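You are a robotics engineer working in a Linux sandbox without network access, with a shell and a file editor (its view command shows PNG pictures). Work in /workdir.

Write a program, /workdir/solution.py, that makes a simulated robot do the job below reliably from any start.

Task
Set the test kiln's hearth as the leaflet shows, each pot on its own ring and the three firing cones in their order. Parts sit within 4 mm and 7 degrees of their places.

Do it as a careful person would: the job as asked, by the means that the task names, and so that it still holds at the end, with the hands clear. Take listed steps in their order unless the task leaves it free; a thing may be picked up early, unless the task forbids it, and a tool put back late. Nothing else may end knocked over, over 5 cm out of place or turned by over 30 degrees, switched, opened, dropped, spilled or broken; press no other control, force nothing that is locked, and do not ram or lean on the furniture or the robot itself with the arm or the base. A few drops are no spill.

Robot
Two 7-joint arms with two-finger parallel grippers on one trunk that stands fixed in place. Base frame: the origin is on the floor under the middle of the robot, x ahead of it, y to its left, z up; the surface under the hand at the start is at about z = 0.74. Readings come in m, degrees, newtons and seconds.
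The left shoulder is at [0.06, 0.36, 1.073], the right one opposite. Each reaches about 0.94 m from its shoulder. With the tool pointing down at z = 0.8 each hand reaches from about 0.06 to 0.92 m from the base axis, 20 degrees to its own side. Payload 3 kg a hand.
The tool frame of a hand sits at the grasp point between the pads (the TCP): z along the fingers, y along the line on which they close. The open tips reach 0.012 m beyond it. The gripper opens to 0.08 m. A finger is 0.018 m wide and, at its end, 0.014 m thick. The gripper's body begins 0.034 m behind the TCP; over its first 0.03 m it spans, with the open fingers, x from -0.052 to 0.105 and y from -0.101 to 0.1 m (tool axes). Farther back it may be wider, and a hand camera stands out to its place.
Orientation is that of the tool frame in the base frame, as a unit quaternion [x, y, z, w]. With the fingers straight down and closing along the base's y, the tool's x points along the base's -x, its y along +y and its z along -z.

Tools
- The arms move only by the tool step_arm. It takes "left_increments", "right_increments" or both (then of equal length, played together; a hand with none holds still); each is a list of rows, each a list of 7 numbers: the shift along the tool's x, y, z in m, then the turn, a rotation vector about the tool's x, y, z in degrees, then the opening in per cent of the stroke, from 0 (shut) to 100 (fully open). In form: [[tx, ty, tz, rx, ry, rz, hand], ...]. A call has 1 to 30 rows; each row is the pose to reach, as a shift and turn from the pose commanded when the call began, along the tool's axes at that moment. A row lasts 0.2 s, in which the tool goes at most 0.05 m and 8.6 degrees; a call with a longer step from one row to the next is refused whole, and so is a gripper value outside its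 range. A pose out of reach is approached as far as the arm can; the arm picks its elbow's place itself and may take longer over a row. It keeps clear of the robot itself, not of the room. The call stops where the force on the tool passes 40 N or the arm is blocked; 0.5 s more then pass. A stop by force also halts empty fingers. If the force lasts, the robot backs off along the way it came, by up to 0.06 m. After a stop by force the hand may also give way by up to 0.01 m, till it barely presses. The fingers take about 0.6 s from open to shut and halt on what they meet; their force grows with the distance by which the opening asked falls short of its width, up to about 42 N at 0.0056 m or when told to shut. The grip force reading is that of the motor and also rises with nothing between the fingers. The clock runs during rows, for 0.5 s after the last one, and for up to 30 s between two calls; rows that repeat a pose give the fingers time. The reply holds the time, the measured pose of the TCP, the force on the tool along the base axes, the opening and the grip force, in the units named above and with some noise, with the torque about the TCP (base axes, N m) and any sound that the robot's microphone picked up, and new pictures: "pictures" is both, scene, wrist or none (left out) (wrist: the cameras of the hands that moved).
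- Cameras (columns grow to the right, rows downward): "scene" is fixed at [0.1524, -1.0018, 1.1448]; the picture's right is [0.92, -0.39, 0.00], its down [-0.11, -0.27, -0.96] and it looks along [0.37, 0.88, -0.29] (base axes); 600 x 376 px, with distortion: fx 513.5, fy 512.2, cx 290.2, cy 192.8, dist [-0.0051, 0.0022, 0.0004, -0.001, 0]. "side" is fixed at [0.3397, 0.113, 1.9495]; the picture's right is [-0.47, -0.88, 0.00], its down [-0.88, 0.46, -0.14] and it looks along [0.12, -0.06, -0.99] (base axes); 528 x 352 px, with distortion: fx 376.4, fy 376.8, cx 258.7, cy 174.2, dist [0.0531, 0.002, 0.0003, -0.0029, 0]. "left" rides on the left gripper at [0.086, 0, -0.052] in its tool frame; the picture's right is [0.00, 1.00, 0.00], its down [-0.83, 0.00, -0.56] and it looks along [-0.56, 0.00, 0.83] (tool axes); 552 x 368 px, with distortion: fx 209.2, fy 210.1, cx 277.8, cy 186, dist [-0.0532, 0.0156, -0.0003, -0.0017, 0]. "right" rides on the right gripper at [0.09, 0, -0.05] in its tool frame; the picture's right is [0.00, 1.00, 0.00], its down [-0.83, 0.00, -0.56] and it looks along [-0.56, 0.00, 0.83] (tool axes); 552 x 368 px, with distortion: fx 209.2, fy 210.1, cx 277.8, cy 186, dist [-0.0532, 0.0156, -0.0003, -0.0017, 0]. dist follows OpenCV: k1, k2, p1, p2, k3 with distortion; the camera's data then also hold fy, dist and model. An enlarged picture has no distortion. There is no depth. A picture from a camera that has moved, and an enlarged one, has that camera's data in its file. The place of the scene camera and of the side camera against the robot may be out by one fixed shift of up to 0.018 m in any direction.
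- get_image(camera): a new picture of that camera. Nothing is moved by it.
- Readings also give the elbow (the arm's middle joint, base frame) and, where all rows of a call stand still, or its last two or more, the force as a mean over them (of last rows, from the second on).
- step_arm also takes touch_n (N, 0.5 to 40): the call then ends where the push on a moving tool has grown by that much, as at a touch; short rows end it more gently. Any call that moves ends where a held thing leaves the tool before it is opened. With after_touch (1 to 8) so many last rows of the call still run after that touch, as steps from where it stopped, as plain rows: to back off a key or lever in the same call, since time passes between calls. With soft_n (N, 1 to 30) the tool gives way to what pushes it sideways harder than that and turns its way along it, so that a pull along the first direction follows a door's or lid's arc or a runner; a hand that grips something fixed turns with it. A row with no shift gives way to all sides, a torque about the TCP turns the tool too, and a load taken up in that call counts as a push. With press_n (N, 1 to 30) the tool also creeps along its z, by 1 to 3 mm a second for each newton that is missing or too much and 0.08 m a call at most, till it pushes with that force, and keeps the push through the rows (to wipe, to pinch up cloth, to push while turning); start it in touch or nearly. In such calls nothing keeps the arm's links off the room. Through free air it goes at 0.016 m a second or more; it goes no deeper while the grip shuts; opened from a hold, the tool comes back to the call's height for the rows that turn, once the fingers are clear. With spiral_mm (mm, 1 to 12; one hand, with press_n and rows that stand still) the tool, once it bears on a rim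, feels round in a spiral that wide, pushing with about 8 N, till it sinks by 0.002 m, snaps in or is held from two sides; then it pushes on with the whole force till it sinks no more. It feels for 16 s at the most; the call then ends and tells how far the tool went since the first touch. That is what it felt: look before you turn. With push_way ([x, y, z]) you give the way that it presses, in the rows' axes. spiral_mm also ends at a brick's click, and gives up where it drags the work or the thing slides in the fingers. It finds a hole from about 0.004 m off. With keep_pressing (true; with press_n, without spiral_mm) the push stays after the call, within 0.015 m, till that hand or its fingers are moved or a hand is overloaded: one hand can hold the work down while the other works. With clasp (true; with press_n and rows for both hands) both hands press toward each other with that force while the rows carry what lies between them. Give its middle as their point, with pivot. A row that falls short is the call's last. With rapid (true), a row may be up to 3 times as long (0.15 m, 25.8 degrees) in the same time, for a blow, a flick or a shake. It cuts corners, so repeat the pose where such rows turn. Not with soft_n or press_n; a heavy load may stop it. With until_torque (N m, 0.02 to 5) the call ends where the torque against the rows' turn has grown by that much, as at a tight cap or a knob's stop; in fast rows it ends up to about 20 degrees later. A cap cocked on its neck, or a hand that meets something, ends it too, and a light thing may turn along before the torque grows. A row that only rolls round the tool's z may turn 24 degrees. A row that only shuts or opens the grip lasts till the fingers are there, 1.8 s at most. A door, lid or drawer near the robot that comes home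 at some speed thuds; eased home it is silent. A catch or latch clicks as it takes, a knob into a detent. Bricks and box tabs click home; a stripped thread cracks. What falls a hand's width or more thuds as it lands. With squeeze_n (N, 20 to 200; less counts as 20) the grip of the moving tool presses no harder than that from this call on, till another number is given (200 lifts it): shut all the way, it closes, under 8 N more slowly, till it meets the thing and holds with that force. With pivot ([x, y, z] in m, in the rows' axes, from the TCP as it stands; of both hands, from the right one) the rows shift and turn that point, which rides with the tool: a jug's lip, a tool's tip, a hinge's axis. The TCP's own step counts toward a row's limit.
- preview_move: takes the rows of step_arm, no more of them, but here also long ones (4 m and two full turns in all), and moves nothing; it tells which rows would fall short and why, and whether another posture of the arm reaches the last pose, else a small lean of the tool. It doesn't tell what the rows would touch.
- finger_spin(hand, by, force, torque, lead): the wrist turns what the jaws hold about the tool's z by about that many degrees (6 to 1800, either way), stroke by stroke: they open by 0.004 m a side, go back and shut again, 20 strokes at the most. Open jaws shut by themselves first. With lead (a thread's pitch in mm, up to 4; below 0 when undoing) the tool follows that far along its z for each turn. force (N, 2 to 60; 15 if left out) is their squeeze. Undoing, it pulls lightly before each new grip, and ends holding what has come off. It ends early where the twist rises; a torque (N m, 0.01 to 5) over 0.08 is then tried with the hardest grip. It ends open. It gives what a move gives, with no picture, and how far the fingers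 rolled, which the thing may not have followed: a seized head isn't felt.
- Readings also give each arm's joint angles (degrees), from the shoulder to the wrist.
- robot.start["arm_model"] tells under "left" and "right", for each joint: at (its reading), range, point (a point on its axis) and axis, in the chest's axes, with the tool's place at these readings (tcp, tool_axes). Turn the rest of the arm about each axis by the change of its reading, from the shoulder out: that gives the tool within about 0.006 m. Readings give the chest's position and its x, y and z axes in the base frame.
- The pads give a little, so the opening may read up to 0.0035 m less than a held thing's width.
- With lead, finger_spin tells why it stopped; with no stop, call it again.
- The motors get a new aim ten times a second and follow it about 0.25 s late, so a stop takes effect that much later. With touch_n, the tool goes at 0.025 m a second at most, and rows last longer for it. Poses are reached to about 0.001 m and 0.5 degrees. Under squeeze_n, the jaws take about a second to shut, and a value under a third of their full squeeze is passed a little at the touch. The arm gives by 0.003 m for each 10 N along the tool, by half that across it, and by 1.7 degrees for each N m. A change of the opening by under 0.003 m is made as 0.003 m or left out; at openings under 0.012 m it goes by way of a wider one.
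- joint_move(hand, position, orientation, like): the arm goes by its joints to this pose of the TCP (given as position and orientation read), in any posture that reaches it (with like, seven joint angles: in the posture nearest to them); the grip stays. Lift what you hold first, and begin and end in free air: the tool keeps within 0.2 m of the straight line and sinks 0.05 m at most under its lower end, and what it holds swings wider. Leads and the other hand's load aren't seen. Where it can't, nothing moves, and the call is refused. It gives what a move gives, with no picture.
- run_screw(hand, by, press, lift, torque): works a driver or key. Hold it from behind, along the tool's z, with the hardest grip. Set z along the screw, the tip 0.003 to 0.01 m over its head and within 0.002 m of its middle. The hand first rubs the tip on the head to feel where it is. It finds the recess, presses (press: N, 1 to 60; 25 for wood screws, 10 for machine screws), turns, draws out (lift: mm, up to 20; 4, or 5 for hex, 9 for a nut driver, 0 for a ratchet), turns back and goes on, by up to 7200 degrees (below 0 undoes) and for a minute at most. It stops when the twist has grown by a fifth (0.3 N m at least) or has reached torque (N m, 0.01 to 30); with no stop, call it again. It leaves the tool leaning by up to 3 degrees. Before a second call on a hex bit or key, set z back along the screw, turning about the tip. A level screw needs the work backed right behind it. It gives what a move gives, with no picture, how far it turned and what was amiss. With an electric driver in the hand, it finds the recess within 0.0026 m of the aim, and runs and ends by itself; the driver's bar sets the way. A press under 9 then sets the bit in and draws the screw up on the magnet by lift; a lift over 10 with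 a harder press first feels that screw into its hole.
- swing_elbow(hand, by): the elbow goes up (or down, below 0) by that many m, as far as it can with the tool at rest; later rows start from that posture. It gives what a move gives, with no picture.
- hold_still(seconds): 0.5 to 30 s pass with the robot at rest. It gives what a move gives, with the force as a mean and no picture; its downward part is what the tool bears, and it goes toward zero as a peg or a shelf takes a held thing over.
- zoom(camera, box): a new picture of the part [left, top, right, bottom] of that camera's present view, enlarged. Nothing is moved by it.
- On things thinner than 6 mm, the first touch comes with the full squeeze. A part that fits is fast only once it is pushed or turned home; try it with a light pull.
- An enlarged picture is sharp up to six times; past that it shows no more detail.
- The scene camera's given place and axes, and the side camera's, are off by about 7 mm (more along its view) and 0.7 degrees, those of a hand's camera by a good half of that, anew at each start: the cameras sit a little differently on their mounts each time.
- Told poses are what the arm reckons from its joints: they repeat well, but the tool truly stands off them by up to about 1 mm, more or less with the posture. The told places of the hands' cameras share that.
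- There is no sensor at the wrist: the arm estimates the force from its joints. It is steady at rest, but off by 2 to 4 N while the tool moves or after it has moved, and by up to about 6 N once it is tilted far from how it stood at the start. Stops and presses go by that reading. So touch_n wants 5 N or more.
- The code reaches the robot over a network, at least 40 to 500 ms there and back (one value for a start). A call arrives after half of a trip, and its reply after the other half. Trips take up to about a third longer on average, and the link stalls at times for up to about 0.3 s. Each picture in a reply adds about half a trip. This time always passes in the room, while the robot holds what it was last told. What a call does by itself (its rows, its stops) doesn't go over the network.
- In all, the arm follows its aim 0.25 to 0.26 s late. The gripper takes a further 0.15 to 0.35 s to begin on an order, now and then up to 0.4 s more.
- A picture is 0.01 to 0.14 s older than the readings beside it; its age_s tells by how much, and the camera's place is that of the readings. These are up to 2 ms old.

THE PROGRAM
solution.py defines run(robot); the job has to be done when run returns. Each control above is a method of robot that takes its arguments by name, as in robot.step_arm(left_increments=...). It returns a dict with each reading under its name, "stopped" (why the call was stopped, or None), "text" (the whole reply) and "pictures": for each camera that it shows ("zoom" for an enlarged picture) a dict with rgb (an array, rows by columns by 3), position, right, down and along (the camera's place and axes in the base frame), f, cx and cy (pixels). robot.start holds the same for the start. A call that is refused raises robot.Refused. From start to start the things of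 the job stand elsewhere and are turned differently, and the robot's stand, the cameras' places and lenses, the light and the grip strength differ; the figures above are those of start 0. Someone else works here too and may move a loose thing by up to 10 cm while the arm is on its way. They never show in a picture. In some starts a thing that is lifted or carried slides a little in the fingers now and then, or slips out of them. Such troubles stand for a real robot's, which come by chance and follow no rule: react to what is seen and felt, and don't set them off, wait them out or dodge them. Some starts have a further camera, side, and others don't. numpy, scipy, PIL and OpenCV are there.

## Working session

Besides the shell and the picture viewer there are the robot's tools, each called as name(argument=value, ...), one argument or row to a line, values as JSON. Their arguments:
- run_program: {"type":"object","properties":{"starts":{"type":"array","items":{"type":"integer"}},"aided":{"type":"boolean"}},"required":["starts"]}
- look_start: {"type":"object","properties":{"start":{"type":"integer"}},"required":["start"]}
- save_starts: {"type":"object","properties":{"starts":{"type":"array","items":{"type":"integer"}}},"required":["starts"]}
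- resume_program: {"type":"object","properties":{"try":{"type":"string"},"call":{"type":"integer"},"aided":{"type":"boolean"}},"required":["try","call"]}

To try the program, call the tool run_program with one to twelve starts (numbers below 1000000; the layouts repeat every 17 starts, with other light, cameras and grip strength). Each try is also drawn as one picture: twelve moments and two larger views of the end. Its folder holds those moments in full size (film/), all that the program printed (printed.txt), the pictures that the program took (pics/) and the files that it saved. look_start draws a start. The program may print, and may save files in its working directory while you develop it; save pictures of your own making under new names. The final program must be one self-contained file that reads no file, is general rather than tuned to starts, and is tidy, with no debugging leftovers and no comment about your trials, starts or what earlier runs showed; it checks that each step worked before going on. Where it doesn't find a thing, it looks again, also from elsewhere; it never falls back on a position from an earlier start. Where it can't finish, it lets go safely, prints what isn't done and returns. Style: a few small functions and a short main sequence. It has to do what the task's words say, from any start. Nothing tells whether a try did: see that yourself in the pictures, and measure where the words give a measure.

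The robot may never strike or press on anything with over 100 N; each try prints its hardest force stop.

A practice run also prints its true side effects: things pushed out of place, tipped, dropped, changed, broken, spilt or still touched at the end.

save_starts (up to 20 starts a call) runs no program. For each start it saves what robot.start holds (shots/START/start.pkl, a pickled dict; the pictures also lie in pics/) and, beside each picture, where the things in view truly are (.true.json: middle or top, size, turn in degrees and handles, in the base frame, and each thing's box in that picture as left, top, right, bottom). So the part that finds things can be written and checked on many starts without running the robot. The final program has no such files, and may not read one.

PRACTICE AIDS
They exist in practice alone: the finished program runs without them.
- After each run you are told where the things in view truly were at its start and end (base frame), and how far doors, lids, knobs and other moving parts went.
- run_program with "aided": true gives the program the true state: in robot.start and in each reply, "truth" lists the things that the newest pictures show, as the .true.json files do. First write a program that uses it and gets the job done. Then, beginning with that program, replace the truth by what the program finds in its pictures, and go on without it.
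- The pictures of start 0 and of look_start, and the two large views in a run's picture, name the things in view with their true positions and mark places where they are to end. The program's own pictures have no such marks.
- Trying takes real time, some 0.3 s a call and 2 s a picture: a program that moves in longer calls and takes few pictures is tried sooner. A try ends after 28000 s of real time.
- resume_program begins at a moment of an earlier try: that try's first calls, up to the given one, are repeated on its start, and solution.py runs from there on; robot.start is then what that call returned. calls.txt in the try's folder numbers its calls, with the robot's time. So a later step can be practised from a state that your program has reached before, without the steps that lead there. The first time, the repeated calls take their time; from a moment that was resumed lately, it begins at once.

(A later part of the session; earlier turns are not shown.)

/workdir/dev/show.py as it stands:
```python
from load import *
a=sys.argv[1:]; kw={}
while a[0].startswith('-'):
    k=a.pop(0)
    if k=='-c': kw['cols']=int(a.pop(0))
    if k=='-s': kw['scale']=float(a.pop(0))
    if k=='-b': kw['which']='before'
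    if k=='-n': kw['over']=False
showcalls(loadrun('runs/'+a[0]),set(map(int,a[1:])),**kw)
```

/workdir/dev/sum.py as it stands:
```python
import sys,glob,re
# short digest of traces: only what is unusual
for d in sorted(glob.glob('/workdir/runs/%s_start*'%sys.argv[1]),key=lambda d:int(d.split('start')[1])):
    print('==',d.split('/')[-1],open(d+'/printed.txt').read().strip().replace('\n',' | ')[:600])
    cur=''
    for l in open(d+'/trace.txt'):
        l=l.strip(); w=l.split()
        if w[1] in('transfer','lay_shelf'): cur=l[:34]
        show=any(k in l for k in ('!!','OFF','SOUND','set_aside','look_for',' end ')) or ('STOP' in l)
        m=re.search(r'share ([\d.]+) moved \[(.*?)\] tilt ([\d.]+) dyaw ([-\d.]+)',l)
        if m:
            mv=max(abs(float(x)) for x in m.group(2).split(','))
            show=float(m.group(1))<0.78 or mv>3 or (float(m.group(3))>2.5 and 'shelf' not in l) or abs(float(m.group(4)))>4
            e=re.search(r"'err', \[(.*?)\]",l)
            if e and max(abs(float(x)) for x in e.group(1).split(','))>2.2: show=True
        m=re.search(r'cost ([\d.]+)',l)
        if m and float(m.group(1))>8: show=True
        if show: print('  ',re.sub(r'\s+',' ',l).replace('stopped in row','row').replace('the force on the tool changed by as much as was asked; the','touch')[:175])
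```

run_program(
  starts=[1,2,3,4,5,6,7,8],
  aided=true,
)

```text
start 1: the program ran to its end; ended at 823 s after 467 calls; force stops 0; side effects: none; picture: runs/017_start1/film.png
truly, at the start (base frame, m): tall kiln prop middle [0.457, 0.108, 0.793], turned -40.0 degrees; tall kiln prop middle [0.38, 0.465, 0.793], turned 152.0 degrees; tall kiln prop middle [0.54, 0.239, 0.793], turned -58.0 degrees; green bud bottle middle [0.5, -0.213, 0.778], turned -69.0 degrees; black bud bottle middle [0.373, -0.152, 0.778], turned 109.0 degrees; blue bud bottle middle [0.75, -0.006, 0.778], turned 158.0 degrees; three-ring kiln shelf middle [0.672, 0.347, 0.779], turned -84.0 degrees; short kiln prop middle [0.455, 0.285, 0.779], turned 7.0 degrees; short kiln prop middle [0.568, 0.185, 0.779], turned -26.0 degrees; short kiln prop middle [0.4, 0.19, 0.779], turned -18.0 degrees; white sake cup middle [0.387, -0.327, 0.763], turned 47.0 degrees; red sake cup middle [0.447, -0.429, 0.763], turned -137.0 degrees; yellow sake cup middle [0.472, -0.134, 0.763], turned 68.0 degrees; top kiln shelf middle [0.632, -0.236, 0.779], turned -91.0 degrees; brown salt jar middle [0.619, -0.436, 0.759], turned -10.0 degrees; salt jar lid middle [0.688, -0.339, 0.753], turned 59.0 degrees
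truly, at the end (base frame, m): tall kiln prop middle [0.645, -0.027, 0.833], turned -55.0 degrees; tall kiln prop middle [0.525, 0.05, 0.834], turned 107.0 degrees; tall kiln prop middle [0.645, 0.127, 0.833], turned -58.0 degrees; green bud bottle middle [0.542, 0.114, 0.818], turned -90.0 degrees; black bud bottle middle [0.631, 0.049, 0.818], turned 179.0 degrees; blue bud bottle middle [0.541, -0.014, 0.818], turned -90.0 degrees; three-ring kiln shelf middle [0.585, 0.05, 0.872], turned -90.0 degrees; short kiln prop middle [0.525, 0.05, 0.915], turned -8.0 degrees; short kiln prop middle [0.645, -0.028, 0.915], turned 49.0 degrees; short kiln prop middle [0.646, 0.127, 0.915], turned -3.0 degrees; white sake cup middle [0.541, 0.115, 0.899], turned 47.0 degrees; red sake cup middle [0.63, 0.051, 0.899], turned -32.0 degrees; yellow sake cup middle [0.54, -0.013, 0.899], turned 144.0 degrees; top kiln shelf middle [0.584, 0.049, 0.94], turned -90.0 degrees; brown salt jar middle [0.563, 0.101, 0.963], turned 35.0 degrees; salt jar lid middle [0.563, 0.101, 0.988], turned 117.0 degrees

start 2: the program ran to its end; ended at 952 s after 479 calls; force stops 0; side effects: none; picture: runs/017_start2/film.png
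truly, at the start (base frame, m): tall kiln prop middle [0.506, 0.323, 0.793], turned 1.0 degrees; tall kiln prop middle [0.758, 0.048, 0.793], turned -113.0 degrees; tall kiln prop middle [0.434, 0.315, 0.793], turned -46.0 degrees; green bud bottle middle [0.652, -0.524, 0.778], turned 154.0 degrees; black bud bottle middle [0.724, -0.524, 0.778], turned -176.0 degrees; blue bud bottle middle [0.837, -0.149, 0.778], turned 104.0 degrees; three-ring kiln shelf middle [0.711, 0.218, 0.779], turned -67.0 degrees; short kiln prop middle [0.536, 0.136, 0.779], turned 156.0 degrees; short kiln prop middle [0.506, 0.012, 0.779], turned 13.0 degrees; short kiln prop middle [0.608, 0.388, 0.779], turned 107.0 degrees; white sake cup middle [0.527, -0.374, 0.763], turned 35.0 degrees; red sake cup middle [0.518, -0.216, 0.763], turned -85.0 degrees; yellow sake cup middle [0.537, -0.293, 0.763], turned 24.0 degrees; top kiln shelf middle [0.67, -0.315, 0.779], turned -90.0 degrees; brown salt jar middle [0.561, -0.509, 0.759], turned 102.0 degrees; salt jar lid middle [0.739, -0.44, 0.753], turned 137.0 degrees
truly, at the end (base frame, m): tall kiln prop middle [0.575, -0.049, 0.833], turned -44.0 degrees; tall kiln prop middle [0.696, -0.127, 0.834], turned -112.0 degrees; tall kiln prop middle [0.696, 0.028, 0.833], turned -91.0 degrees; green bud bottle middle [0.591, 0.014, 0.818], turned -180.0 degrees; black bud bottle middle [0.681, -0.05, 0.818], turned -90.0 degrees; blue bud bottle middle [0.591, -0.114, 0.818], turned 180.0 degrees; three-ring kiln shelf middle [0.635, -0.05, 0.872], turned -90.0 degrees; short kiln prop middle [0.695, 0.029, 0.915], turned 157.0 degrees; short kiln prop middle [0.695, -0.127, 0.915], turned 57.0 degrees; short kiln prop middle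 [0.575, -0.05, 0.915], turned 2.0 degrees; white sake cup middle [0.592, 0.015, 0.899], turned 35.0 degrees; red sake cup middle [0.681, -0.05, 0.899], turned -115.0 degrees; yellow sake cup middle [0.591, -0.113, 0.899], turned 129.0 degrees; top kiln shelf middle [0.635, -0.05, 0.94], turned -90.0 degrees; brown salt jar middle [0.613, 0.0, 0.963], turned 147.0 degrees; salt jar lid middle [0.613, 0.0, 0.988], turned 137.0 degrees

start 3: the program ran to its end; ended at 824 s after 462 calls; force stops 0; side effects: none; picture: runs/017_start3/film.png
truly, at the start (base frame, m): tall kiln prop middle [0.514, 0.369, 0.793], turned 109.0 degrees; tall kiln prop middle [0.7, 0.269, 0.793], turned 132.0 degrees; tall kiln prop middle [0.633, 0.45, 0.793], turned -113.0 degrees; green bud bottle middle [0.594, -0.256, 0.778], turned -3.0 degrees; black bud bottle middle [0.77, -0.329, 0.778], turned 103.0 degrees; blue bud bottle middle [0.619, -0.096, 0.778], turned -74.0 degrees; three-ring kiln shelf middle [0.843, 0.318, 0.779], turned -96.0 degrees; short kiln prop middle [0.573, 0.383, 0.779], turned -172.0 degrees; short kiln prop middle [0.577, 0.445, 0.779], turned 29.0 degrees; short kiln prop middle [0.63, 0.53, 0.779], turned 11.0 degrees; white sake cup middle [0.52, -0.238, 0.763], turned 115.0 degrees; red sake cup middle [0.526, -0.123, 0.763], turned -88.0 degrees; yellow sake cup middle [0.598, -0.182, 0.763], turned 178.0 degrees; top kiln shelf middle [0.77, -0.164, 0.779], turned -90.0 degrees; brown salt jar middle [0.667, -0.325, 0.759], turned 103.0 degrees; salt jar lid middle [0.733, -0.443, 0.753], turned 64.0 degrees
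truly, at the end (base frame, m): tall kiln prop middle [0.795, 0.177, 0.833], turned 93.0 degrees; tall kiln prop middle [0.796, 0.021, 0.833], turned 117.0 degrees; tall kiln prop middle [0.675, 0.1, 0.833], turned -157.0 degrees; green bud bottle middle [0.691, 0.163, 0.818], turned 0.0 degrees; black bud bottle middle [0.781, 0.1, 0.818], turned 179.0 degrees; blue bud bottle middle [0.691, 0.036, 0.818], turned -1.0 degrees; three-ring kiln shelf middle [0.735, 0.1, 0.872], turned -90.0 degrees; short kiln prop middle [0.796, 0.021, 0.915], turned 83.0 degrees; short kiln prop middle [0.796, 0.178, 0.915], turned -31.0 degrees; short kiln prop middle [0.675, 0.1, 0.915], turned -34.0 degrees; white sake cup middle [0.691, 0.163, 0.899], turned 71.0 degrees; red sake cup middle [0.783, 0.099, 0.899], turned -60.0 degrees; yellow sake cup middle [0.69, 0.036, 0.899], turned -107.0 degrees; top kiln shelf middle [0.736, 0.1, 0.94], turned -90.0 degrees; brown salt jar middle [0.714, 0.149, 0.963], turned 119.0 degrees; salt jar lid middle [0.713, 0.149, 0.988], turned 78.0 degrees
the red cup is not where it was

start 4: the program ran to its end; ended at 471 s after 226 calls; force stops 0; side effects: none; picture: runs/017_start4/film.png
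truly, at the start (base frame, m): tall kiln prop middle [0.755, 0.066, 0.793], turned -152.0 degrees; tall kiln prop middle [0.451, 0.187, 0.793], turned 166.0 degrees; tall kiln prop middle [0.498, 0.11, 0.793], turned 68.0 degrees; green bud bottle middle [0.623, -0.499, 0.778], turned 94.0 degrees; black bud bottle middle [0.538, -0.452, 0.778], turned -69.0 degrees; blue bud bottle middle [0.457, -0.442, 0.778], turned 171.0 degrees; three-ring kiln shelf middle [0.651, 0.301, 0.779], turned -95.0 degrees; short kiln prop middle [0.416, 0.323, 0.779], turned -119.0 degrees; short kiln prop middle [0.556, 0.134, 0.779], turned 176.0 degrees; short kiln prop middle [0.525, 0.338, 0.779], turned 70.0 degrees; white sake cup middle [0.486, -0.339, 0.763], turned -87.0 degrees; red sake cup middle [0.521, -0.196, 0.763], turned -69.0 degrees; yellow sake cup middle [0.398, -0.306, 0.763], turned -154.0 degrees; top kiln shelf middle [0.652, -0.249, 0.779], turned -92.0 degrees; brown salt jar middle [0.74, -0.516, 0.759], turned -118.0 degrees; salt jar lid middle [0.431, -0.228, 0.753], turned 99.0 degrees
truly, at the end (base frame, m): tall kiln prop middle [0.696, -0.077, 0.834], turned -153.0 degrees; tall kiln prop middle [0.576, -0.001, 0.834], turned 166.0 degrees; tall kiln prop middle [0.695, 0.077, 0.834], turned 98.0 degrees; green bud bottle middle [0.591, 0.065, 0.818], turned 90.0 degrees; black bud bottle middle [0.68, 0.0, 0.818], turned 0.0 degrees; blue bud bottle middle [0.591, -0.064, 0.818], turned 91.0 degrees; three-ring kiln shelf middle [0.635, 0.0, 0.872], turned -90.0 degrees; short kiln prop middle [0.456, 0.367, 0.755], turned 135.0 degrees; short kiln prop middle [0.695, -0.079, 0.916], turned -169.0 degrees; short kiln prop middle [0.525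, 0.338, 0.779], turned 70.0 degrees; white sake cup middle [0.486, -0.339, 0.763], turned -87.0 degrees; red sake cup middle [0.521, -0.196, 0.763], turned -69.0 degrees; yellow sake cup middle [0.398, -0.306, 0.763], turned -154.0 degrees; top kiln shelf middle [0.652, -0.249, 0.779], turned -92.0 degrees; brown salt jar middle [0.74, -0.516, 0.759], turned -118.0 degrees; salt jar lid middle [0.431, -0.228, 0.753], turned 99.0 degrees
the short prop slipped from the fingers
the short prop is not where it was
Not finished: the short prop was not found again

start 5: the program ran to its end; ended at 775 s after 452 calls; force stops 0; side effects: none; picture: runs/017_start5/film.png
truly, at the start (base frame, m): tall kiln prop middle [0.558, 0.189, 0.793], turned -163.0 degrees; tall kiln prop middle [0.405, 0.079, 0.793], turned -47.0 degrees; tall kiln prop middle [0.54, 0.114, 0.793], turned -19.0 degrees; green bud bottle middle [0.823, -0.228, 0.778], turned 79.0 degrees; black bud bottle middle [0.501, -0.415, 0.778], turned -96.0 degrees; blue bud bottle middle [0.405, 0.0, 0.778], turned -165.0 degrees; three-ring kiln shelf middle [0.717, 0.176, 0.779], turned -104.0 degrees; short kiln prop middle [0.537, 0.353, 0.779], turned 87.0 degrees; short kiln prop middle [0.48, -0.012, 0.779], turned -133.0 degrees; short kiln prop middle [0.466, 0.086, 0.779], turned 100.0 degrees; white sake cup middle [0.462, -0.232, 0.763], turned -37.0 degrees; red sake cup middle [0.545, -0.214, 0.763], turned -178.0 degrees; yellow sake cup middle [0.542, -0.301, 0.763], turned 9.0 degrees; top kiln shelf middle [0.677, -0.3, 0.779], turned -89.0 degrees; brown salt jar middle [0.67, -0.477, 0.759], turned -176.0 degrees; salt jar lid middle [0.463, -0.514, 0.753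], turned -71.0 degrees
truly, at the end (base frame, m): tall kiln prop middle [0.576, -0.051, 0.833], turned 168.0 degrees; tall kiln prop middle [0.694, -0.128, 0.833], turned -47.0 degrees; tall kiln prop middle [0.694, 0.027, 0.833], turned -34.0 degrees; green bud bottle middle [0.592, 0.014, 0.818], turned 90.0 degrees; black bud bottle middle [0.68, -0.049, 0.818], turned -90.0 degrees; blue bud bottle middle [0.589, -0.113, 0.818], turned -90.0 degrees; three-ring kiln shelf middle [0.635, -0.05, 0.872], turned -90.0 degrees; short kiln prop middle [0.575, -0.05, 0.915], turned 42.0 degrees; short kiln prop middle [0.695, -0.128, 0.915], turned -103.0 degrees; short kiln prop middle [0.695, 0.027, 0.915], turned 99.0 degrees; white sake cup middle [0.591, 0.015, 0.899], turned -37.0 degrees; red sake cup middle [0.681, -0.05, 0.899], turned -163.0 degrees; yellow sake cup middle [0.59, -0.113, 0.899], turned 129.0 degrees; top kiln shelf middle [0.636, -0.05, 0.94], turned -90.0 degrees; brown salt jar middle [0.613, 0.0, 0.963], turned -103.0 degrees; salt jar lid middle [0.612, 0.001, 0.988], turned -26.0 degrees

start 6: the program ran to its end; ended at 1041 s after 495 calls; force stops 0; side effects: none; picture: runs/017_start6/film.png
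truly, at the start (base frame, m): tall kiln prop middle [0.614, 0.165, 0.793], turned -26.0 degrees; tall kiln prop middle [0.569, 0.103, 0.793], turned 98.0 degrees; tall kiln prop middle [0.767, 0.336, 0.793], turned -85.0 degrees; green bud bottle middle [0.893, -0.407, 0.778], turned -15.0 degrees; black bud bottle middle [0.824, -0.521, 0.778], turned -131.0 degrees; blue bud bottle middle [0.714, -0.28, 0.778], turned 125.0 degrees; three-ring kiln shelf middle [0.895, 0.228, 0.779], turned -90.0 degrees; short kiln prop middle [0.552, 0.188, 0.779], turned 45.0 degrees; short kiln prop middle [0.685, 0.192, 0.779], turned -8.0 degrees; short kiln prop middle [0.546, -0.024, 0.779], turned 55.0 degrees; white sake cup middle [0.72, -0.401, 0.763], turned -97.0 degrees; red sake cup middle [0.609, -0.175, 0.763], turned -95.0 degrees; yellow sake cup middle [0.596, -0.277, 0.763], turned -64.0 degrees; top kiln shelf middle [0.856, -0.251, 0.779], turned -95.0 degrees; brown salt jar middle [0.719, -0.492, 0.759], turned -156.0 degrees; salt jar lid middle [0.809, -0.399, 0.753], turned -171.0 degrees
truly, at the end (base frame, m): tall kiln prop middle [0.845, 0.077, 0.833], turned -11.0 degrees; tall kiln prop middle [0.846, -0.078, 0.833], turned 98.0 degrees; tall kiln prop middle [0.725, -0.001, 0.833], turned -115.0 degrees; green bud bottle middle [0.741, 0.064, 0.818], turned 0.0 degrees; black bud bottle middle [0.831, 0.0, 0.818], turned -90.0 degrees; blue bud bottle middle [0.741, -0.064, 0.818], turned 0.0 degrees; three-ring kiln shelf middle [0.785, 0.0, 0.872], turned -90.0 degrees; short kiln prop middle [0.845, 0.078, 0.915], turned 60.0 degrees; short kiln prop middle [0.725, 0.0, 0.915], turned -23.0 degrees; short kiln prop middle [0.845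, -0.078, 0.915], turned 71.0 degrees; white sake cup middle [0.742, 0.064, 0.899], turned -97.0 degrees; red sake cup middle [0.831, 0.0, 0.899], turned -96.0 degrees; yellow sake cup middle [0.741, -0.064, 0.899], turned 11.0 degrees; top kiln shelf middle [0.786, 0.0, 0.94], turned -90.0 degrees; brown salt jar middle [0.764, 0.052, 0.963], turned -126.0 degrees; salt jar lid middle [0.764, 0.052, 0.988], turned -96.0 degrees

start 7: the program ran to its end; ended at 824 s after 483 calls; force stops 0; side effects: none; picture: runs/017_start7/film.png
truly, at the start (base frame, m): tall kiln prop middle [0.605, 0.113, 0.793], turned -6.0 degrees; tall kiln prop middle [0.554, 0.421, 0.793], turned 174.0 degrees; tall kiln prop middle [0.596, 0.245, 0.793], turned 87.0 degrees; green bud bottle middle [0.65, -0.25, 0.778], turned 20.0 degrees; black bud bottle middle [0.685, -0.342, 0.778], turned -13.0 degrees; blue bud bottle middle [0.61, -0.07, 0.778], turned 11.0 degrees; three-ring kiln shelf middle [0.832, 0.293, 0.779], turned -84.0 degrees; short kiln prop middle [0.673, 0.3, 0.779], turned 129.0 degrees; short kiln prop middle [0.642, 0.185, 0.779], turned -56.0 degrees; short kiln prop middle [0.78, 0.45, 0.779], turned -143.0 degrees; white sake cup middle [0.62, -0.171, 0.763], turned -163.0 degrees; red sake cup middle [0.577, -0.289, 0.763], turned -31.0 degrees; yellow sake cup middle [0.54, -0.208, 0.763], turned 8.0 degrees; top kiln shelf middle [0.792, -0.191, 0.779], turned -89.0 degrees; brown salt jar middle [0.726, -0.448, 0.759], turned 110.0 degrees; salt jar lid middle [0.842, -0.389, 0.753], turned 119.0 degrees
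truly, at the end (base frame, m): tall kiln prop middle [0.795, -0.029, 0.833], turned -20.0 degrees; tall kiln prop middle [0.675, 0.05, 0.833], turned 144.0 degrees; tall kiln prop middle [0.796, 0.127, 0.834], turned 86.0 degrees; green bud bottle middle [0.692, 0.115, 0.818], turned 0.0 degrees; black bud bottle middle [0.781, 0.05, 0.818], turned 0.0 degrees; blue bud bottle middle [0.691, -0.015, 0.818], turned 0.0 degrees; three-ring kiln shelf middle [0.735, 0.049, 0.872], turned -90.0 degrees; short kiln prop middle [0.796, 0.128, 0.915], turned 130.0 degrees; short kiln prop middle [0.796, -0.03, 0.915], turned -55.0 degrees; short kiln prop middle [0.675, 0.049, 0.915], turned -173.0 degrees; white sake cup middle [0.691, 0.112, 0.899], turned 167.0 degrees; red sake cup middle [0.782, 0.051, 0.899], turned -33.0 degrees; yellow sake cup middle [0.69, -0.014, 0.899], turned 98.0 degrees; top kiln shelf middle [0.736, 0.05, 0.94], turned -90.0 degrees; brown salt jar middle [0.715, 0.101, 0.963], turned 140.0 degrees; salt jar lid middle [0.715, 0.101, 0.988], turned 134.0 degrees

start 8: the program ran to its end; ended at 882 s after 463 calls; force stops 0; side effects: none; picture: runs/017_start8/film.png
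truly, at the start (base frame, m): tall kiln prop middle [0.622, 0.171, 0.793], turned -132.0 degrees; tall kiln prop middle [0.585, 0.325, 0.793], turned 174.0 degrees; tall kiln prop middle [0.644, 0.34, 0.793], turned -113.0 degrees; green bud bottle middle [0.568, -0.174, 0.778], turned 109.0 degrees; black bud bottle middle [0.69, -0.534, 0.778], turned 179.0 degrees; blue bud bottle middle [0.502, -0.031, 0.778], turned -176.0 degrees; three-ring kiln shelf middle [0.827, 0.247, 0.779], turned -108.0 degrees; short kiln prop middle [0.611, 0.239, 0.779], turned 139.0 degrees; short kiln prop middle [0.606, -0.028, 0.779], turned 158.0 degrees; short kiln prop middle [0.523, 0.187, 0.779], turned 123.0 degrees; white sake cup middle [0.838, -0.532, 0.763], turned -111.0 degrees; red sake cup middle [0.577, -0.316, 0.763], turned 44.0 degrees; yellow sake cup middle [0.556, -0.442, 0.763], turned -81.0 degrees; top kiln shelf middle [0.812, -0.22, 0.779], turned -88.0 degrees; brown salt jar middle [0.667, -0.403, 0.759], turned -16.0 degrees; salt jar lid middle [0.855, -0.439, 0.753], turned -11.0 degrees
truly, at the end (base frame, m): tall kiln prop middle [0.795, -0.079, 0.834], turned -162.0 degrees; tall kiln prop middle [0.795, 0.077, 0.833], turned 130.0 degrees; tall kiln prop middle [0.676, 0.0, 0.833], turned -143.0 degrees; green bud bottle middle [0.692, 0.063, 0.818], turned 90.0 degrees; black bud bottle middle [0.782, -0.001, 0.818], turned -180.0 degrees; blue bud bottle middle [0.691, -0.063, 0.818], turned -90.0 degrees; three-ring kiln shelf middle [0.735, 0.0, 0.872], turned -90.0 degrees; short kiln prop middle [0.676, 0.0, 0.915], turned 125.0 degrees; short kiln prop middle [0.795, -0.08, 0.915], turned -142.0 degrees; short kiln prop middle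 [0.797, 0.077, 0.915], turned 92.0 degrees; white sake cup middle [0.69, 0.063, 0.899], turned -141.0 degrees; red sake cup middle [0.781, -0.001, 0.899], turned 63.0 degrees; yellow sake cup middle [0.691, -0.065, 0.899], turned 24.0 degrees; top kiln shelf middle [0.736, 0.0, 0.94], turned -90.0 degrees; brown salt jar middle [0.713, 0.05, 0.963], turned 13.0 degrees; salt jar lid middle [0.713, 0.05, 0.988], turned 34.0 degrees
the red cup is not where it was
```

```bash
cd /workdir; python3 dev/sum.py 017
```

```text
== 017_start1 
   43 set_aside short prop
   59 set_aside jar
   71 fit jar held share 0.90 moved [0.6, 1.0, -1.4] tilt 0.8 dyaw -0.0 z 0.7526 ('err', [-2.5, 0.5, -1.4], 0, '')
   76 fit jar share 0.87 moved [-1.7, -1.2, 0.0] tilt 0.0 dyaw 0.0 z 0.7400 ('err', [-2.8, -0.4, 0.0], 0, '')
   76 set_aside lid
   274 fit red cup share 0.66 moved [-2.4, -1.2, 0.0] tilt 0.0 dyaw 0.0 z 0.7400 ('err', [-2.9, -0.7, 0.0], 0, '')
   280 fit red cup held share 1.00 moved [-3.3, 1.6, -1.3] tilt 1.6 dyaw 0.0 z 0.8909 ('err', [1.2, -1.5, -1.1], 0, '')
   378 fit jar share 0.78 moved [-0.1, -0.1, 0.0] tilt 0.0 dyaw 0.0 z 0.7400 ('err', [-2.9, -0.5, 0.0], 0, '')
   395 fit lid share 0.97 moved [-1.7, -0.9, 0.0] tilt 0.0 dyaw 0.0 z 0.7400 ('err', [-2.8, -0.7, 0.0], 0, '')
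   409 preview: left hand would fall short: row 3, 4, 5 (row 3: joint 7 at its end (1 is at the shoulder); short by 0.038 m and 47.0 degrees; another posture of the arm reaches t
   434 fit yellow cone share 0.77 moved [-0.8, 0.2, 0.0] tilt 0.0 dyaw -0.5 z 0.7450
   446 fit yellow cone share 0.77 moved [-0.1, -0.2, 0.0] tilt 0.0 dyaw 0.3 z 0.9490
   467 end elbow y 0.514 hearth [0.58430411 0.04973848 0.74001527] cpu 80 real 756
== 017_start2 
   43 set_aside short prop
   59 set_aside lid
   62 take right cost 8.1 grip 0 pick [-10. -6. 120.] place 60.0
   176 fit blue bottle held share 0.83 moved [-2.8, 2.4, 0.9] tilt 5.3 dyaw -0.2 z 0.7943 ('err', [0.2, -0.4, 0.1], 0, 0)
   458 fit yellow cone share 0.76 moved [-0.8, -0.2, 0.0] tilt 0.0 dyaw 0.5 z 0.9490
   479 end elbow y 0.471 hearth [ 0.63451321 -0.04995029 0.74001172] cpu 64 real 817
== 017_start3 the red cup is not where it was
   96 preview: right hand would fall short: row 5, 6 (row 5: joint 7 at its end (1 is at the shoulder); short by 0.049 m and 50.0 degrees; another posture of the arm reaches the 
   97 preview: right hand would fall short: row 5, 6 (row 5: joint 7 at its end (1 is at the shoulder); short by 0.068 m and 59.0 degrees; another posture of the arm reaches the 
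   98 take right cost 8.8 grip 0 pick [ -6. -23. -15.] place 60.0
   144 fit blue bottle held share 0.98 moved [2.3, -1.8, 1.2] tilt 3.0 dyaw 0.2 z 0.7964 ('err', [0.3, 1.0, 1.3], 0, 1)
   168 fit three-ring shelf held share 0.97 moved [0.0, 5.7, 1.5] tilt 3.9 dyaw 0.1 z 0.9137 ('err', [0.6, -0.5, 0.7], 4, 0)
   241 fit red cup share 0.08 moved [-0.3, -5.2, 0.0] tilt 0.0 dyaw 0.0 z 0.7400 ('err', [-74.6, -62.0, 0.0], 0, '')
   241 !! Lost the red cup is not where it was
   241 look_for red cup
   360 fit jar held share 0.94 moved [-1.8, -2.8, 1.8] tilt 1.0 dyaw 0.0 z 0.9599 ('err', [-0.8, -3.1, 1.9], 0, '')
   415 fit pink cone held share 1.00 moved [0.2, 3.5, 0.5] tilt 0.9 dyaw -1.3 z 0.9752
   462 end elbow y 0.5053 hearth [0.73596392 0.10010681 0.74001638] cpu 49 real 718
== 017_start4 the short prop slipped from the fingers | the short prop is not where it was | Not finished: the short prop was not found again
   142 fit blue bottle held share 0.98 moved [1.5, -2.0, 0.6] tilt 3.0 dyaw -0.7 z 0.7941 ('err', [-0.5, 1.6, 0.1], 0, 0)
   208 STOP row 8 (left hand): the held thing left the tool; the commanded pose is now the [0.4162, 0.3239, 0.9265] [-0.2, -2.3, -0.2] 0.0
   208 SOUND {'heard': 'thud'}
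   208 look_for short prop
   219 fit short prop share 0.53 moved [-5.2, -2.6, 0.0] tilt 0.0 dyaw 0.0 z 0.7400 ('err', [-26.7, -0.5, 24.3], 90, '')
   219 !! Lost the short prop is not where it was
   219 look_for short prop
   225 !! Trouble the short prop was not found again
   225 !! Trouble the short prop was not found again
   226 end elbow y 0.495 hearth [6.34514397e-01 4.66699551e-04 7.40003291e-01] cpu 38 real 381
== 017_start5 
   43 set_aside jar
   160 fit blue bottle held share 1.00 moved [0.0, -2.0, 0.7] tilt 2.8 dyaw 0.0 z 0.7942 ('err', [-0.3, 0.3, 0.2], 0, 0)
   184 fit three-ring shelf held share 1.00 moved [-3.3, 6.1, -1.0] tilt 3.7 dyaw 2.1 z 0.9135 ('err', [-0.2, -1.1, -0.5], 4, 0)
   417 fit yellow cone share 0.74 moved [-0.3, -0.0, 0.0] tilt 0.0 dyaw -0.6 z 0.7450
   452 end elbow y 0.449 hearth [ 0.63496635 -0.05077349 0.74000964] cpu 58 real 694
== 017_start6 
   44 set_aside red cup
   60 set_aside cone holder
   62 take right cost 17.6 grip 1 pick [ 0. -0. 169.] place -0.0
   79 set_aside lid
   428 fit lid held share 0.81 moved [0.4, 0.3, 0.5] tilt 3.6 dyaw 0.1 z 0.9984 ('err', [0.7, 0.0, 0.4], 0, '')
   455 take right cost 9.3 grip 0 pick [-12. -21. -29.] place 90.0
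   468 fit yellow cone held share 1.00 moved [0.1, 3.5, -0.1] tilt 1.3 dyaw 0.2 z 0.9757
   493 fit green cone share 0.75 moved [0.6, -0.6, 0.0] tilt 0.0 dyaw -0.3 z 0.9490
   495 end elbow y 0.4672 hearth [7.85394262e-01 2.81205988e-04 7.40000435e-01] cpu 77 real 906
== 017_start7 
   43 set_aside short prop
   59 set_aside short prop
   77 set_aside lid
   402 fit jar held share 0.69 moved [-1.4, -0.8, 1.0] tilt 0.8 dyaw 0.1 z 0.9595 ('err', [-1.2, -1.5, 0.5], 0, '')
   483 end elbow y 0.51 hearth [0.73461403 0.05027627 0.74000956] cpu 76 real 768
== 017_start8 the red cup is not where it was
   141 fit blue bottle held share 1.00 moved [2.9, -0.7, 0.8] tilt 3.1 dyaw 0.2 z 0.7948 ('err', [-1.2, 0.4, 0.8], 1, 0)
   152 take_shelf left cost 9.5 hold [-1.3, 88.8, 4.0] [ 0.44 -0.9 -0. ]
   239 fit red cup share 0.11 moved [1.3, 2.3, 0.0] tilt 0.0 dyaw 0.0 z 0.7400 ('err', [-95.7, -4.5, 0.0], 0, '')
   239 !! Lost the red cup is not where it was
   239 look_for red cup
   268 fit white cup share 0.99 moved [0.9, 4.1, 0.0] tilt 0.0 dyaw 0.0 z 0.7400 ('err', [0.5, 2.4, 0.0], 0, '')
   317 fit top shelf held share 0.94 moved [0.2, -5.6, 0.3] tilt 3.7 dyaw -0.4 z 0.9802 ('err', [-0.3, 0.0, 0.2], 4, 0)
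   334 take left cost 8.9 grip 4 pick [-16. -4. -76.] place -90.0
   379 fit lid held share 0.83 moved [-0.3, 0.5, 1.4] tilt 3.9 dyaw 0.3 z 0.9972 ('err', [-0.3, -0.1, 1.2], 2, '')
   401 STOP row 8 (right hand): touch [0.7349, -0.0117, 1.0028] [0.8, 1.4, 1.5] 0.0084
   405 STOP row 9 (right hand): touch [0.7367, -0.0121, 1.0027] [0.9, 2.5, 3.5] 0.0084
   409 STOP row 9 (right hand): touch [0.7359, -0.0101, 1.0027] [0.6, 0.0, -0.3] 0.0084
   413 STOP row 10 (right hand): touch [0.7341, -0.01, 1.0027] [1.2, 2.5, 1.8] 0.0084
   463 end elbow y 0.496 hearth [7.34481890e-01 1.67865525e-04 7.40008416e-01] cpu 49 real 784
```

```bash
cd /workdir; sed -n '/^19[5-9] /,$p' runs/017_start4/trace.txt | cut -c1-200 | tail -16; grep -E "^(20[0-9]) " runs/017_start4/joints.txt; grep -E "^20[4-9] " runs/017_start4/calls.txt; python3 dev/show.py -c 3 017_start4 202 204 210 212 217 219 
```

```text
197   fit short prop  share 0.98 moved [0.6, -0.4, 0.0] tilt 0.0 dyaw 0.0 z 0.8760 ('err', [0.3, 1.2, -0.6], 0, '')
197 transfer short prop [0.415 0.323 0.74 ] -> [59.9, 78.1, 136.0]
200 take left cost 0.2 grip 0 pick [  0.  -0. -45.] place -75.0
204   fit short prop  share 1.00 moved [0.5, -0.0, 0.0] tilt 0.0 dyaw 0.0 z 0.7400 ('err', [-0.5, -0.2, 0.4], 0, '')
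207   shut 0.0298 28.0 [-1.2, -2.4, 0.1]
208    STOP stopped in row 8 (left hand): the held thing left the tool; the commanded pose is now the  [0.4162, 0.3239, 0.9265] [-0.2, -2.3, -0.2] 0.0
208    SOUND {'heard': 'thud'}
208 look_for short prop
215 take left cost 0.2 grip 0 pick [  0.  -0. -45.] place -75.0
219   fit short prop  share 0.53 moved [-5.2, -2.6, 0.0] tilt 0.0 dyaw 0.0 z 0.7400 ('err', [-26.7, -0.5, 24.3], 90, '')
219   !! Lost the short prop is not where it was
219 look_for short prop
225   !! Trouble the short prop was not found again
225   !! Trouble the short prop was not found again
226 end elbow y 0.495 hearth [6.34514397e-01 4.66699551e-04 7.40003291e-01] cpu 38 real 381
201 left [0.4153, 0.3229, 0.8999] [6, -13, 0, 164, 0, 30, -39] [0.0668, 0.3589, 1.4] [-0.1, -3.6, 0.6] 0.0517
203 left [0.4157, 0.3243, 0.8504] [6, -3, 0, 164, 0, 19, -39] [0.1251, 0.3531, 1.3929] [2.3, -5.2, 2.2] 0.0517
205 left [0.416, 0.3232, 0.8353] [6, 0, 0, 164, 0, 16, -39] [0.144, 0.3511, 1.3881] [1.1, -4.8, 1.3] 0.0517
206 left [0.4165, 0.3237, 0.7895] [7, 11, -1, 162, -2, 7, -38] [0.2011, 0.3448, 1.367] [-1.4, -2.2, 0.2] 0.0517
207 left [0.4166, 0.3234, 0.7898] [7, 11, -1, 162, -2, 7, -38] [0.2011, 0.3448, 1.367] [-1.2, -2.4, 0.1] 0.0298
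208 left [0.4162, 0.3239, 0.9265] [7, -18, -1, 163, -1, 35, -39] [0.0401, 0.3641, 1.3989] [-0.2, -2.3, -0.2] 0.0
209 left [0.4159, 0.3239, 0.9403] [7, -20, -1, 162, -1, 38, -39] [0.0269, 0.365, 1.398] [-0.5, -2.8, 0.4] 0.0
204 424.6 s zoom
205 426.4 s step_arm
206 429.4 s step_arm
207 431.4 s step_arm
208 433.6 s step_arm
209 434.9 s step_arm
```

View /tmp/m.png

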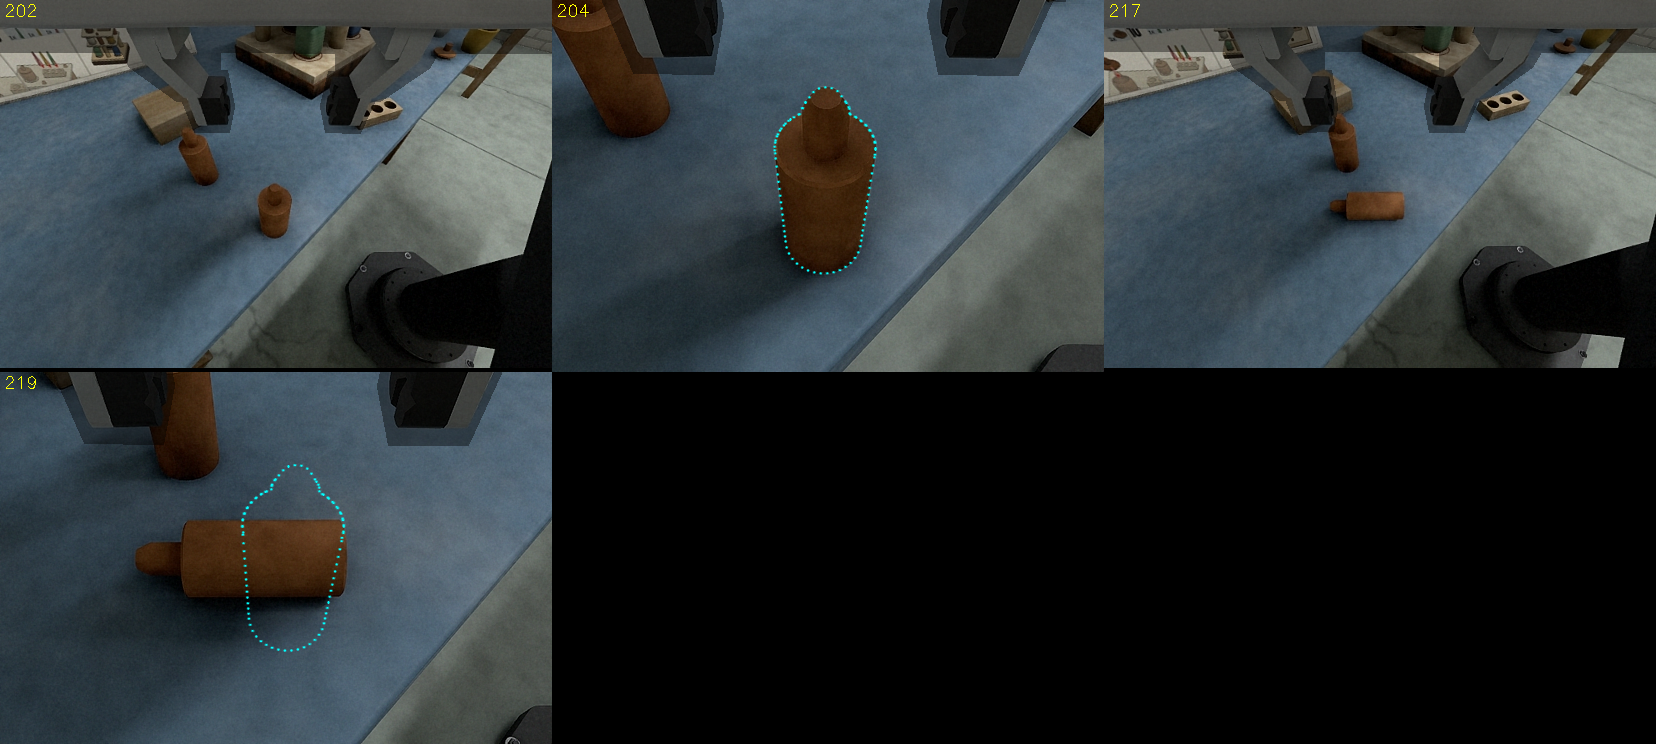

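```bash
cd /workdir; ls; ls runs | tail -20; wc -l src/*.py; cat src/a_model.py
```

```text
__pycache__
dev
pics
runs
shots
solution.py
src
start0
008_start14
008_start15
008_start16
008_start9
009_start0
010_start0
011_start0
013_start0
013_start6
014_start0
015_start0
016_start0
017_start1
017_start2
017_start3
017_start4
017_start5
017_start6
017_start7
017_start8
  174 src/a_model.py
  282 src/b_vision.py
  134 src/c_arm.py
  185 src/d_plan.py
   90 src/e_survey.py
  338 src/f_work.py
   13 src/z_main.py
 1216 total
"""Sets the test kiln's hearth: props, pots, shelves, cone holder and cones, in the leaflet's order."""
import itertools
from dataclasses import dataclass, field

import cv2
import numpy as np
from scipy.ndimage import gaussian_filter1d
from scipy.optimize import least_squares
from scipy.spatial.transform import Rotation

MM = 0.001
BENCH = 0.74
UP = np.array([0.0, 0.0, 1.0])


def turn(axis, degrees):
    return Rotation.from_euler(axis, degrees, degrees=True).as_matrix()


def spin(vector):
    return Rotation.from_rotvec(vector).as_matrix()


def wrap(angle, period=360):
    return (angle + period / 2) % period - period / 2


def compass(count):
    angles = np.arange(count) * 2 * np.pi / count
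    return np.c_[np.cos(angles), np.sin(angles)]


def oblong(half_x, half_y):
    return np.array([(half_x, half_y), (-half_x, half_y), (-half_x, -half_y), (half_x, -half_y)], float)


def circle(x, y, radius):
    return (x, y) + radius * compass(32)


def border(x, y, half_x, half_y):
    corners = (x, y) + oblong(half_x, half_y)
    return np.concatenate([np.linspace(a, b, 12, endpoint=False) for a, b in zip(corners, np.roll(corners, -1, 0))])


# ---------------------------------------------------------------- the parts

@dataclass(eq=False)
class Shape:
    """A stack of cross-sections (height, scale of the corners, rounding radius), in mm."""
    sections: list
    corners: np.ndarray = field(default_factory=lambda: np.zeros((1, 2)))
    period: int = 0                                # the turn after which it looks the same; 0 if round
    rims: list = field(default_factory=list)       # edges on its top face
    lines: list = field(default_factory=list)      # lines painted on its top face
    holes: list = field(default_factory=list)      # where other parts go into it

    def __post_init__(self):
        ways = compass(48)
        outermost = self.corners[np.argmax(ways @ self.corners.T, 1)]
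        self.loops = MM * np.array([np.c_[scale * outermost + radius * ways, np.full(len(ways), z)]
                                    for z, scale, radius in self.sections])
        self.height = self.loops[-1, 0, 2]
        self.radius = np.linalg.norm(self.loops[..., :2], axis=2).max()

    def section(self, z):
        levels = self.loops[:, 0, 2]
        k = np.clip(np.searchsorted(levels, z), 1, len(levels) - 1)
        share = np.clip((z - levels[k - 1]) / (levels[k] - levels[k - 1]), 0, 1)
        return (1 - share) * self.loops[k - 1, :, :2] + share * self.loops[k, :, :2]


def prop_shape(body):
    return Shape([(0, 0, 15), (body - 1.4, 0, 15), (body, 0, 6.5), (body + 13.6, 0, 6.5), (body + 18.7, 0, 4)])


def slab(half_x, half_y, height, period, rims=(), lines=(), holes=()):
    return Shape([(0, 1, 0), (height, 1, 0)], oblong(half_x, half_y), period, rims, lines, holes)


PINS = [(60, 78), (60, -78), (-60, 0)]
BACK_RING, LEFT_RING, RIGHT_RING = RINGS = [(46, 0), (-44, 64), (-44, -64)]
JAR_RING, HOLDER_FRAME = (-22, 50), (0, -40)
CONE_HOLES = [(0, 26), (0, 0), (0, -26)]
RACK_HOLES = [(0, 46.8), (0, 0), (0, -46.8)]
CONE_FOOT = 5 * MM

RING_LINES = [circle(*ring, 25.2) for ring in RINGS]
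SHELF_RIMS = [circle(*pin, 8) for pin in PINS] + [border(0, 0, 82, 100)]
HEARTH = slab(100, 114, 40, 360, lines=RING_LINES)
MIDDLE_SHELF = slab(82, 100, 8, 360, SHELF_RIMS, RING_LINES)
TOP_SHELF = slab(82, 100, 8, 360, SHELF_RIMS, [circle(*JAR_RING, 25.2), border(*HOLDER_FRAME, 19.45, 41.4)])
HOLDER = slab(16, 39, 18, 180, [circle(*hole, 9.64) for hole in CONE_HOLES] + [border(0, 0, 16, 39)], holes=CONE_HOLES)
RACK = slab(17, 65, 18, 180, [circle(*hole, 10.2) for hole in RACK_HOLES] + [border(0, 0, 17, 65)], holes=RACK_HOLES)
STAND = slab(41, 50, 35, 180)
TALL_PROP, SHORT_PROP = prop_shape(88), prop_shape(60)
BOTTLE = Shape([(0, 9.2, 8.1), (9, 12.4, 6.3), (42.7, 12.4, 6.3), (46, 10.5, 7.7), (62.7, 0, 8.7), (68.2, 0, 8.7),
                (74.7, 0, 10.5), (76, 0, 9.6)], oblong(1, 1), 90)
CUP = Shape([(0, 0, 17.7), (15.5, 0, 23.3), (23, 0, 24.3), (46, 0, 24.9)], rims=[circle(0, 0, 24.9), circle(0, 0, 20.7)])
JAR = Shape([(0, 0, 18.9), (14.3, 0, 23.9), (29.9, 0, 23.9), (38, 0, 20.9)], rims=[circle(0, 0, 17.1)], holes=[(0, 0)])
LID = Shape([(0, 0, 15), (7.2, 0, 15), (7.2, 0, 22.9), (9.5, 0, 22.9), (13, 0, 6.5), (26, 0, 6.5)])
CONE = Shape([(0, 9.2, 0), (60, 3.2, 0)], compass(3), 120)

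# Log colour against the bench's blue: (red - green, green - blue, brightness), then the spread of each.
COLOURS = {
    'bench': ((0.00, 0.00, -0.1), (0.05, 0.05, 0.45)),
    'white': ((0.22, 0.22, 0.2), (0.04, 0.04, 0.60)),
    'brick': ((0.29, 0.30, 0.4), (0.04, 0.04, 0.45)),
    'tan': ((0.31, 0.39, 0.0), (0.06, 0.06, 0.50)),
    'brown': ((0.57, 0.58, -0.5), (0.10, 0.13, 0.45)),
    'black': ((0.50, 0.30, -1.35), (0.12, 0.11, 0.28)),
    'shade': ((0.35, 0.12, -1.9), (0.25, 0.12, 0.25)),
    'green': ((-0.09, 0.42, -0.25), (0.08, 0.12, 0.55)),
    'blue': ((-0.17, -0.22, -0.5), (0.07, 0.07, 0.50)),
    'red': ((1.10, 0.45, -1.0), (0.22, 0.15, 0.55)),
    'yellow': ((0.44, 1.00, -0.5), (0.12, 0.25, 0.65)),
    'pink': ((0.62, 0.13, -0.15), (0.12, 0.07, 0.40)),
}
ALSO_LOOKS = {'tan': {'brick': 0.6}, 'brick': {'tan': 0.6}, 'white': {'brick': 0.3}, 'black': {'shade': 0.8},
              'brown': {'black': 0.4, 'shade': 0.4}, 'red': {'shade': 0.5, 'black': 0.2}, 'yellow': {'shade': 0.4}}


@dataclass(eq=False)
class Pose:
    at: np.ndarray = None
    axes: np.ndarray = field(default_factory=lambda: np.eye(3))

    def __matmul__(self, other):
        return Pose(self.world(other.at), self.axes @ other.axes)

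    def __add__(self, shift):
        return Pose(self.at + shift, self.axes)

    def inverse(self):
        return Pose(-self.at @ self.axes, self.axes.T)

    def world(self, points):
        return self.at + points @ self.axes.T

    @property
    def yaw(self):
        return np.degrees(np.arctan2(self.axes[1, 0], self.axes[0, 0]))


@dataclass(eq=False)
class Thing(Pose):
    """A part; its place is the middle of its underside."""
    name: str = ''
    shape: Shape = None
    colour: str = ''

    @property
    def middle(self):
        return self.spot((0, 0), self.shape.height / 2)

    def spot(self, xy, z=None):
        """A point given in mm on its top face (or at the height z), in the base frame."""
        return self.world(np.array([xy[0] * MM, xy[1] * MM, self.shape.height if z is None else z]))

    def moved(self, pose):
        return Thing(pose.at, pose.axes, self.name, self.shape, self.colour)

    def set(self, pose):
        self.at, self.axes = pose.at, pose.axes


def part(name, shape, colour):
    return Thing(name=name, shape=shape, colour=colour)


def turned(axis, degrees):
    return Pose(np.zeros(3), turn(axis, degrees))
```

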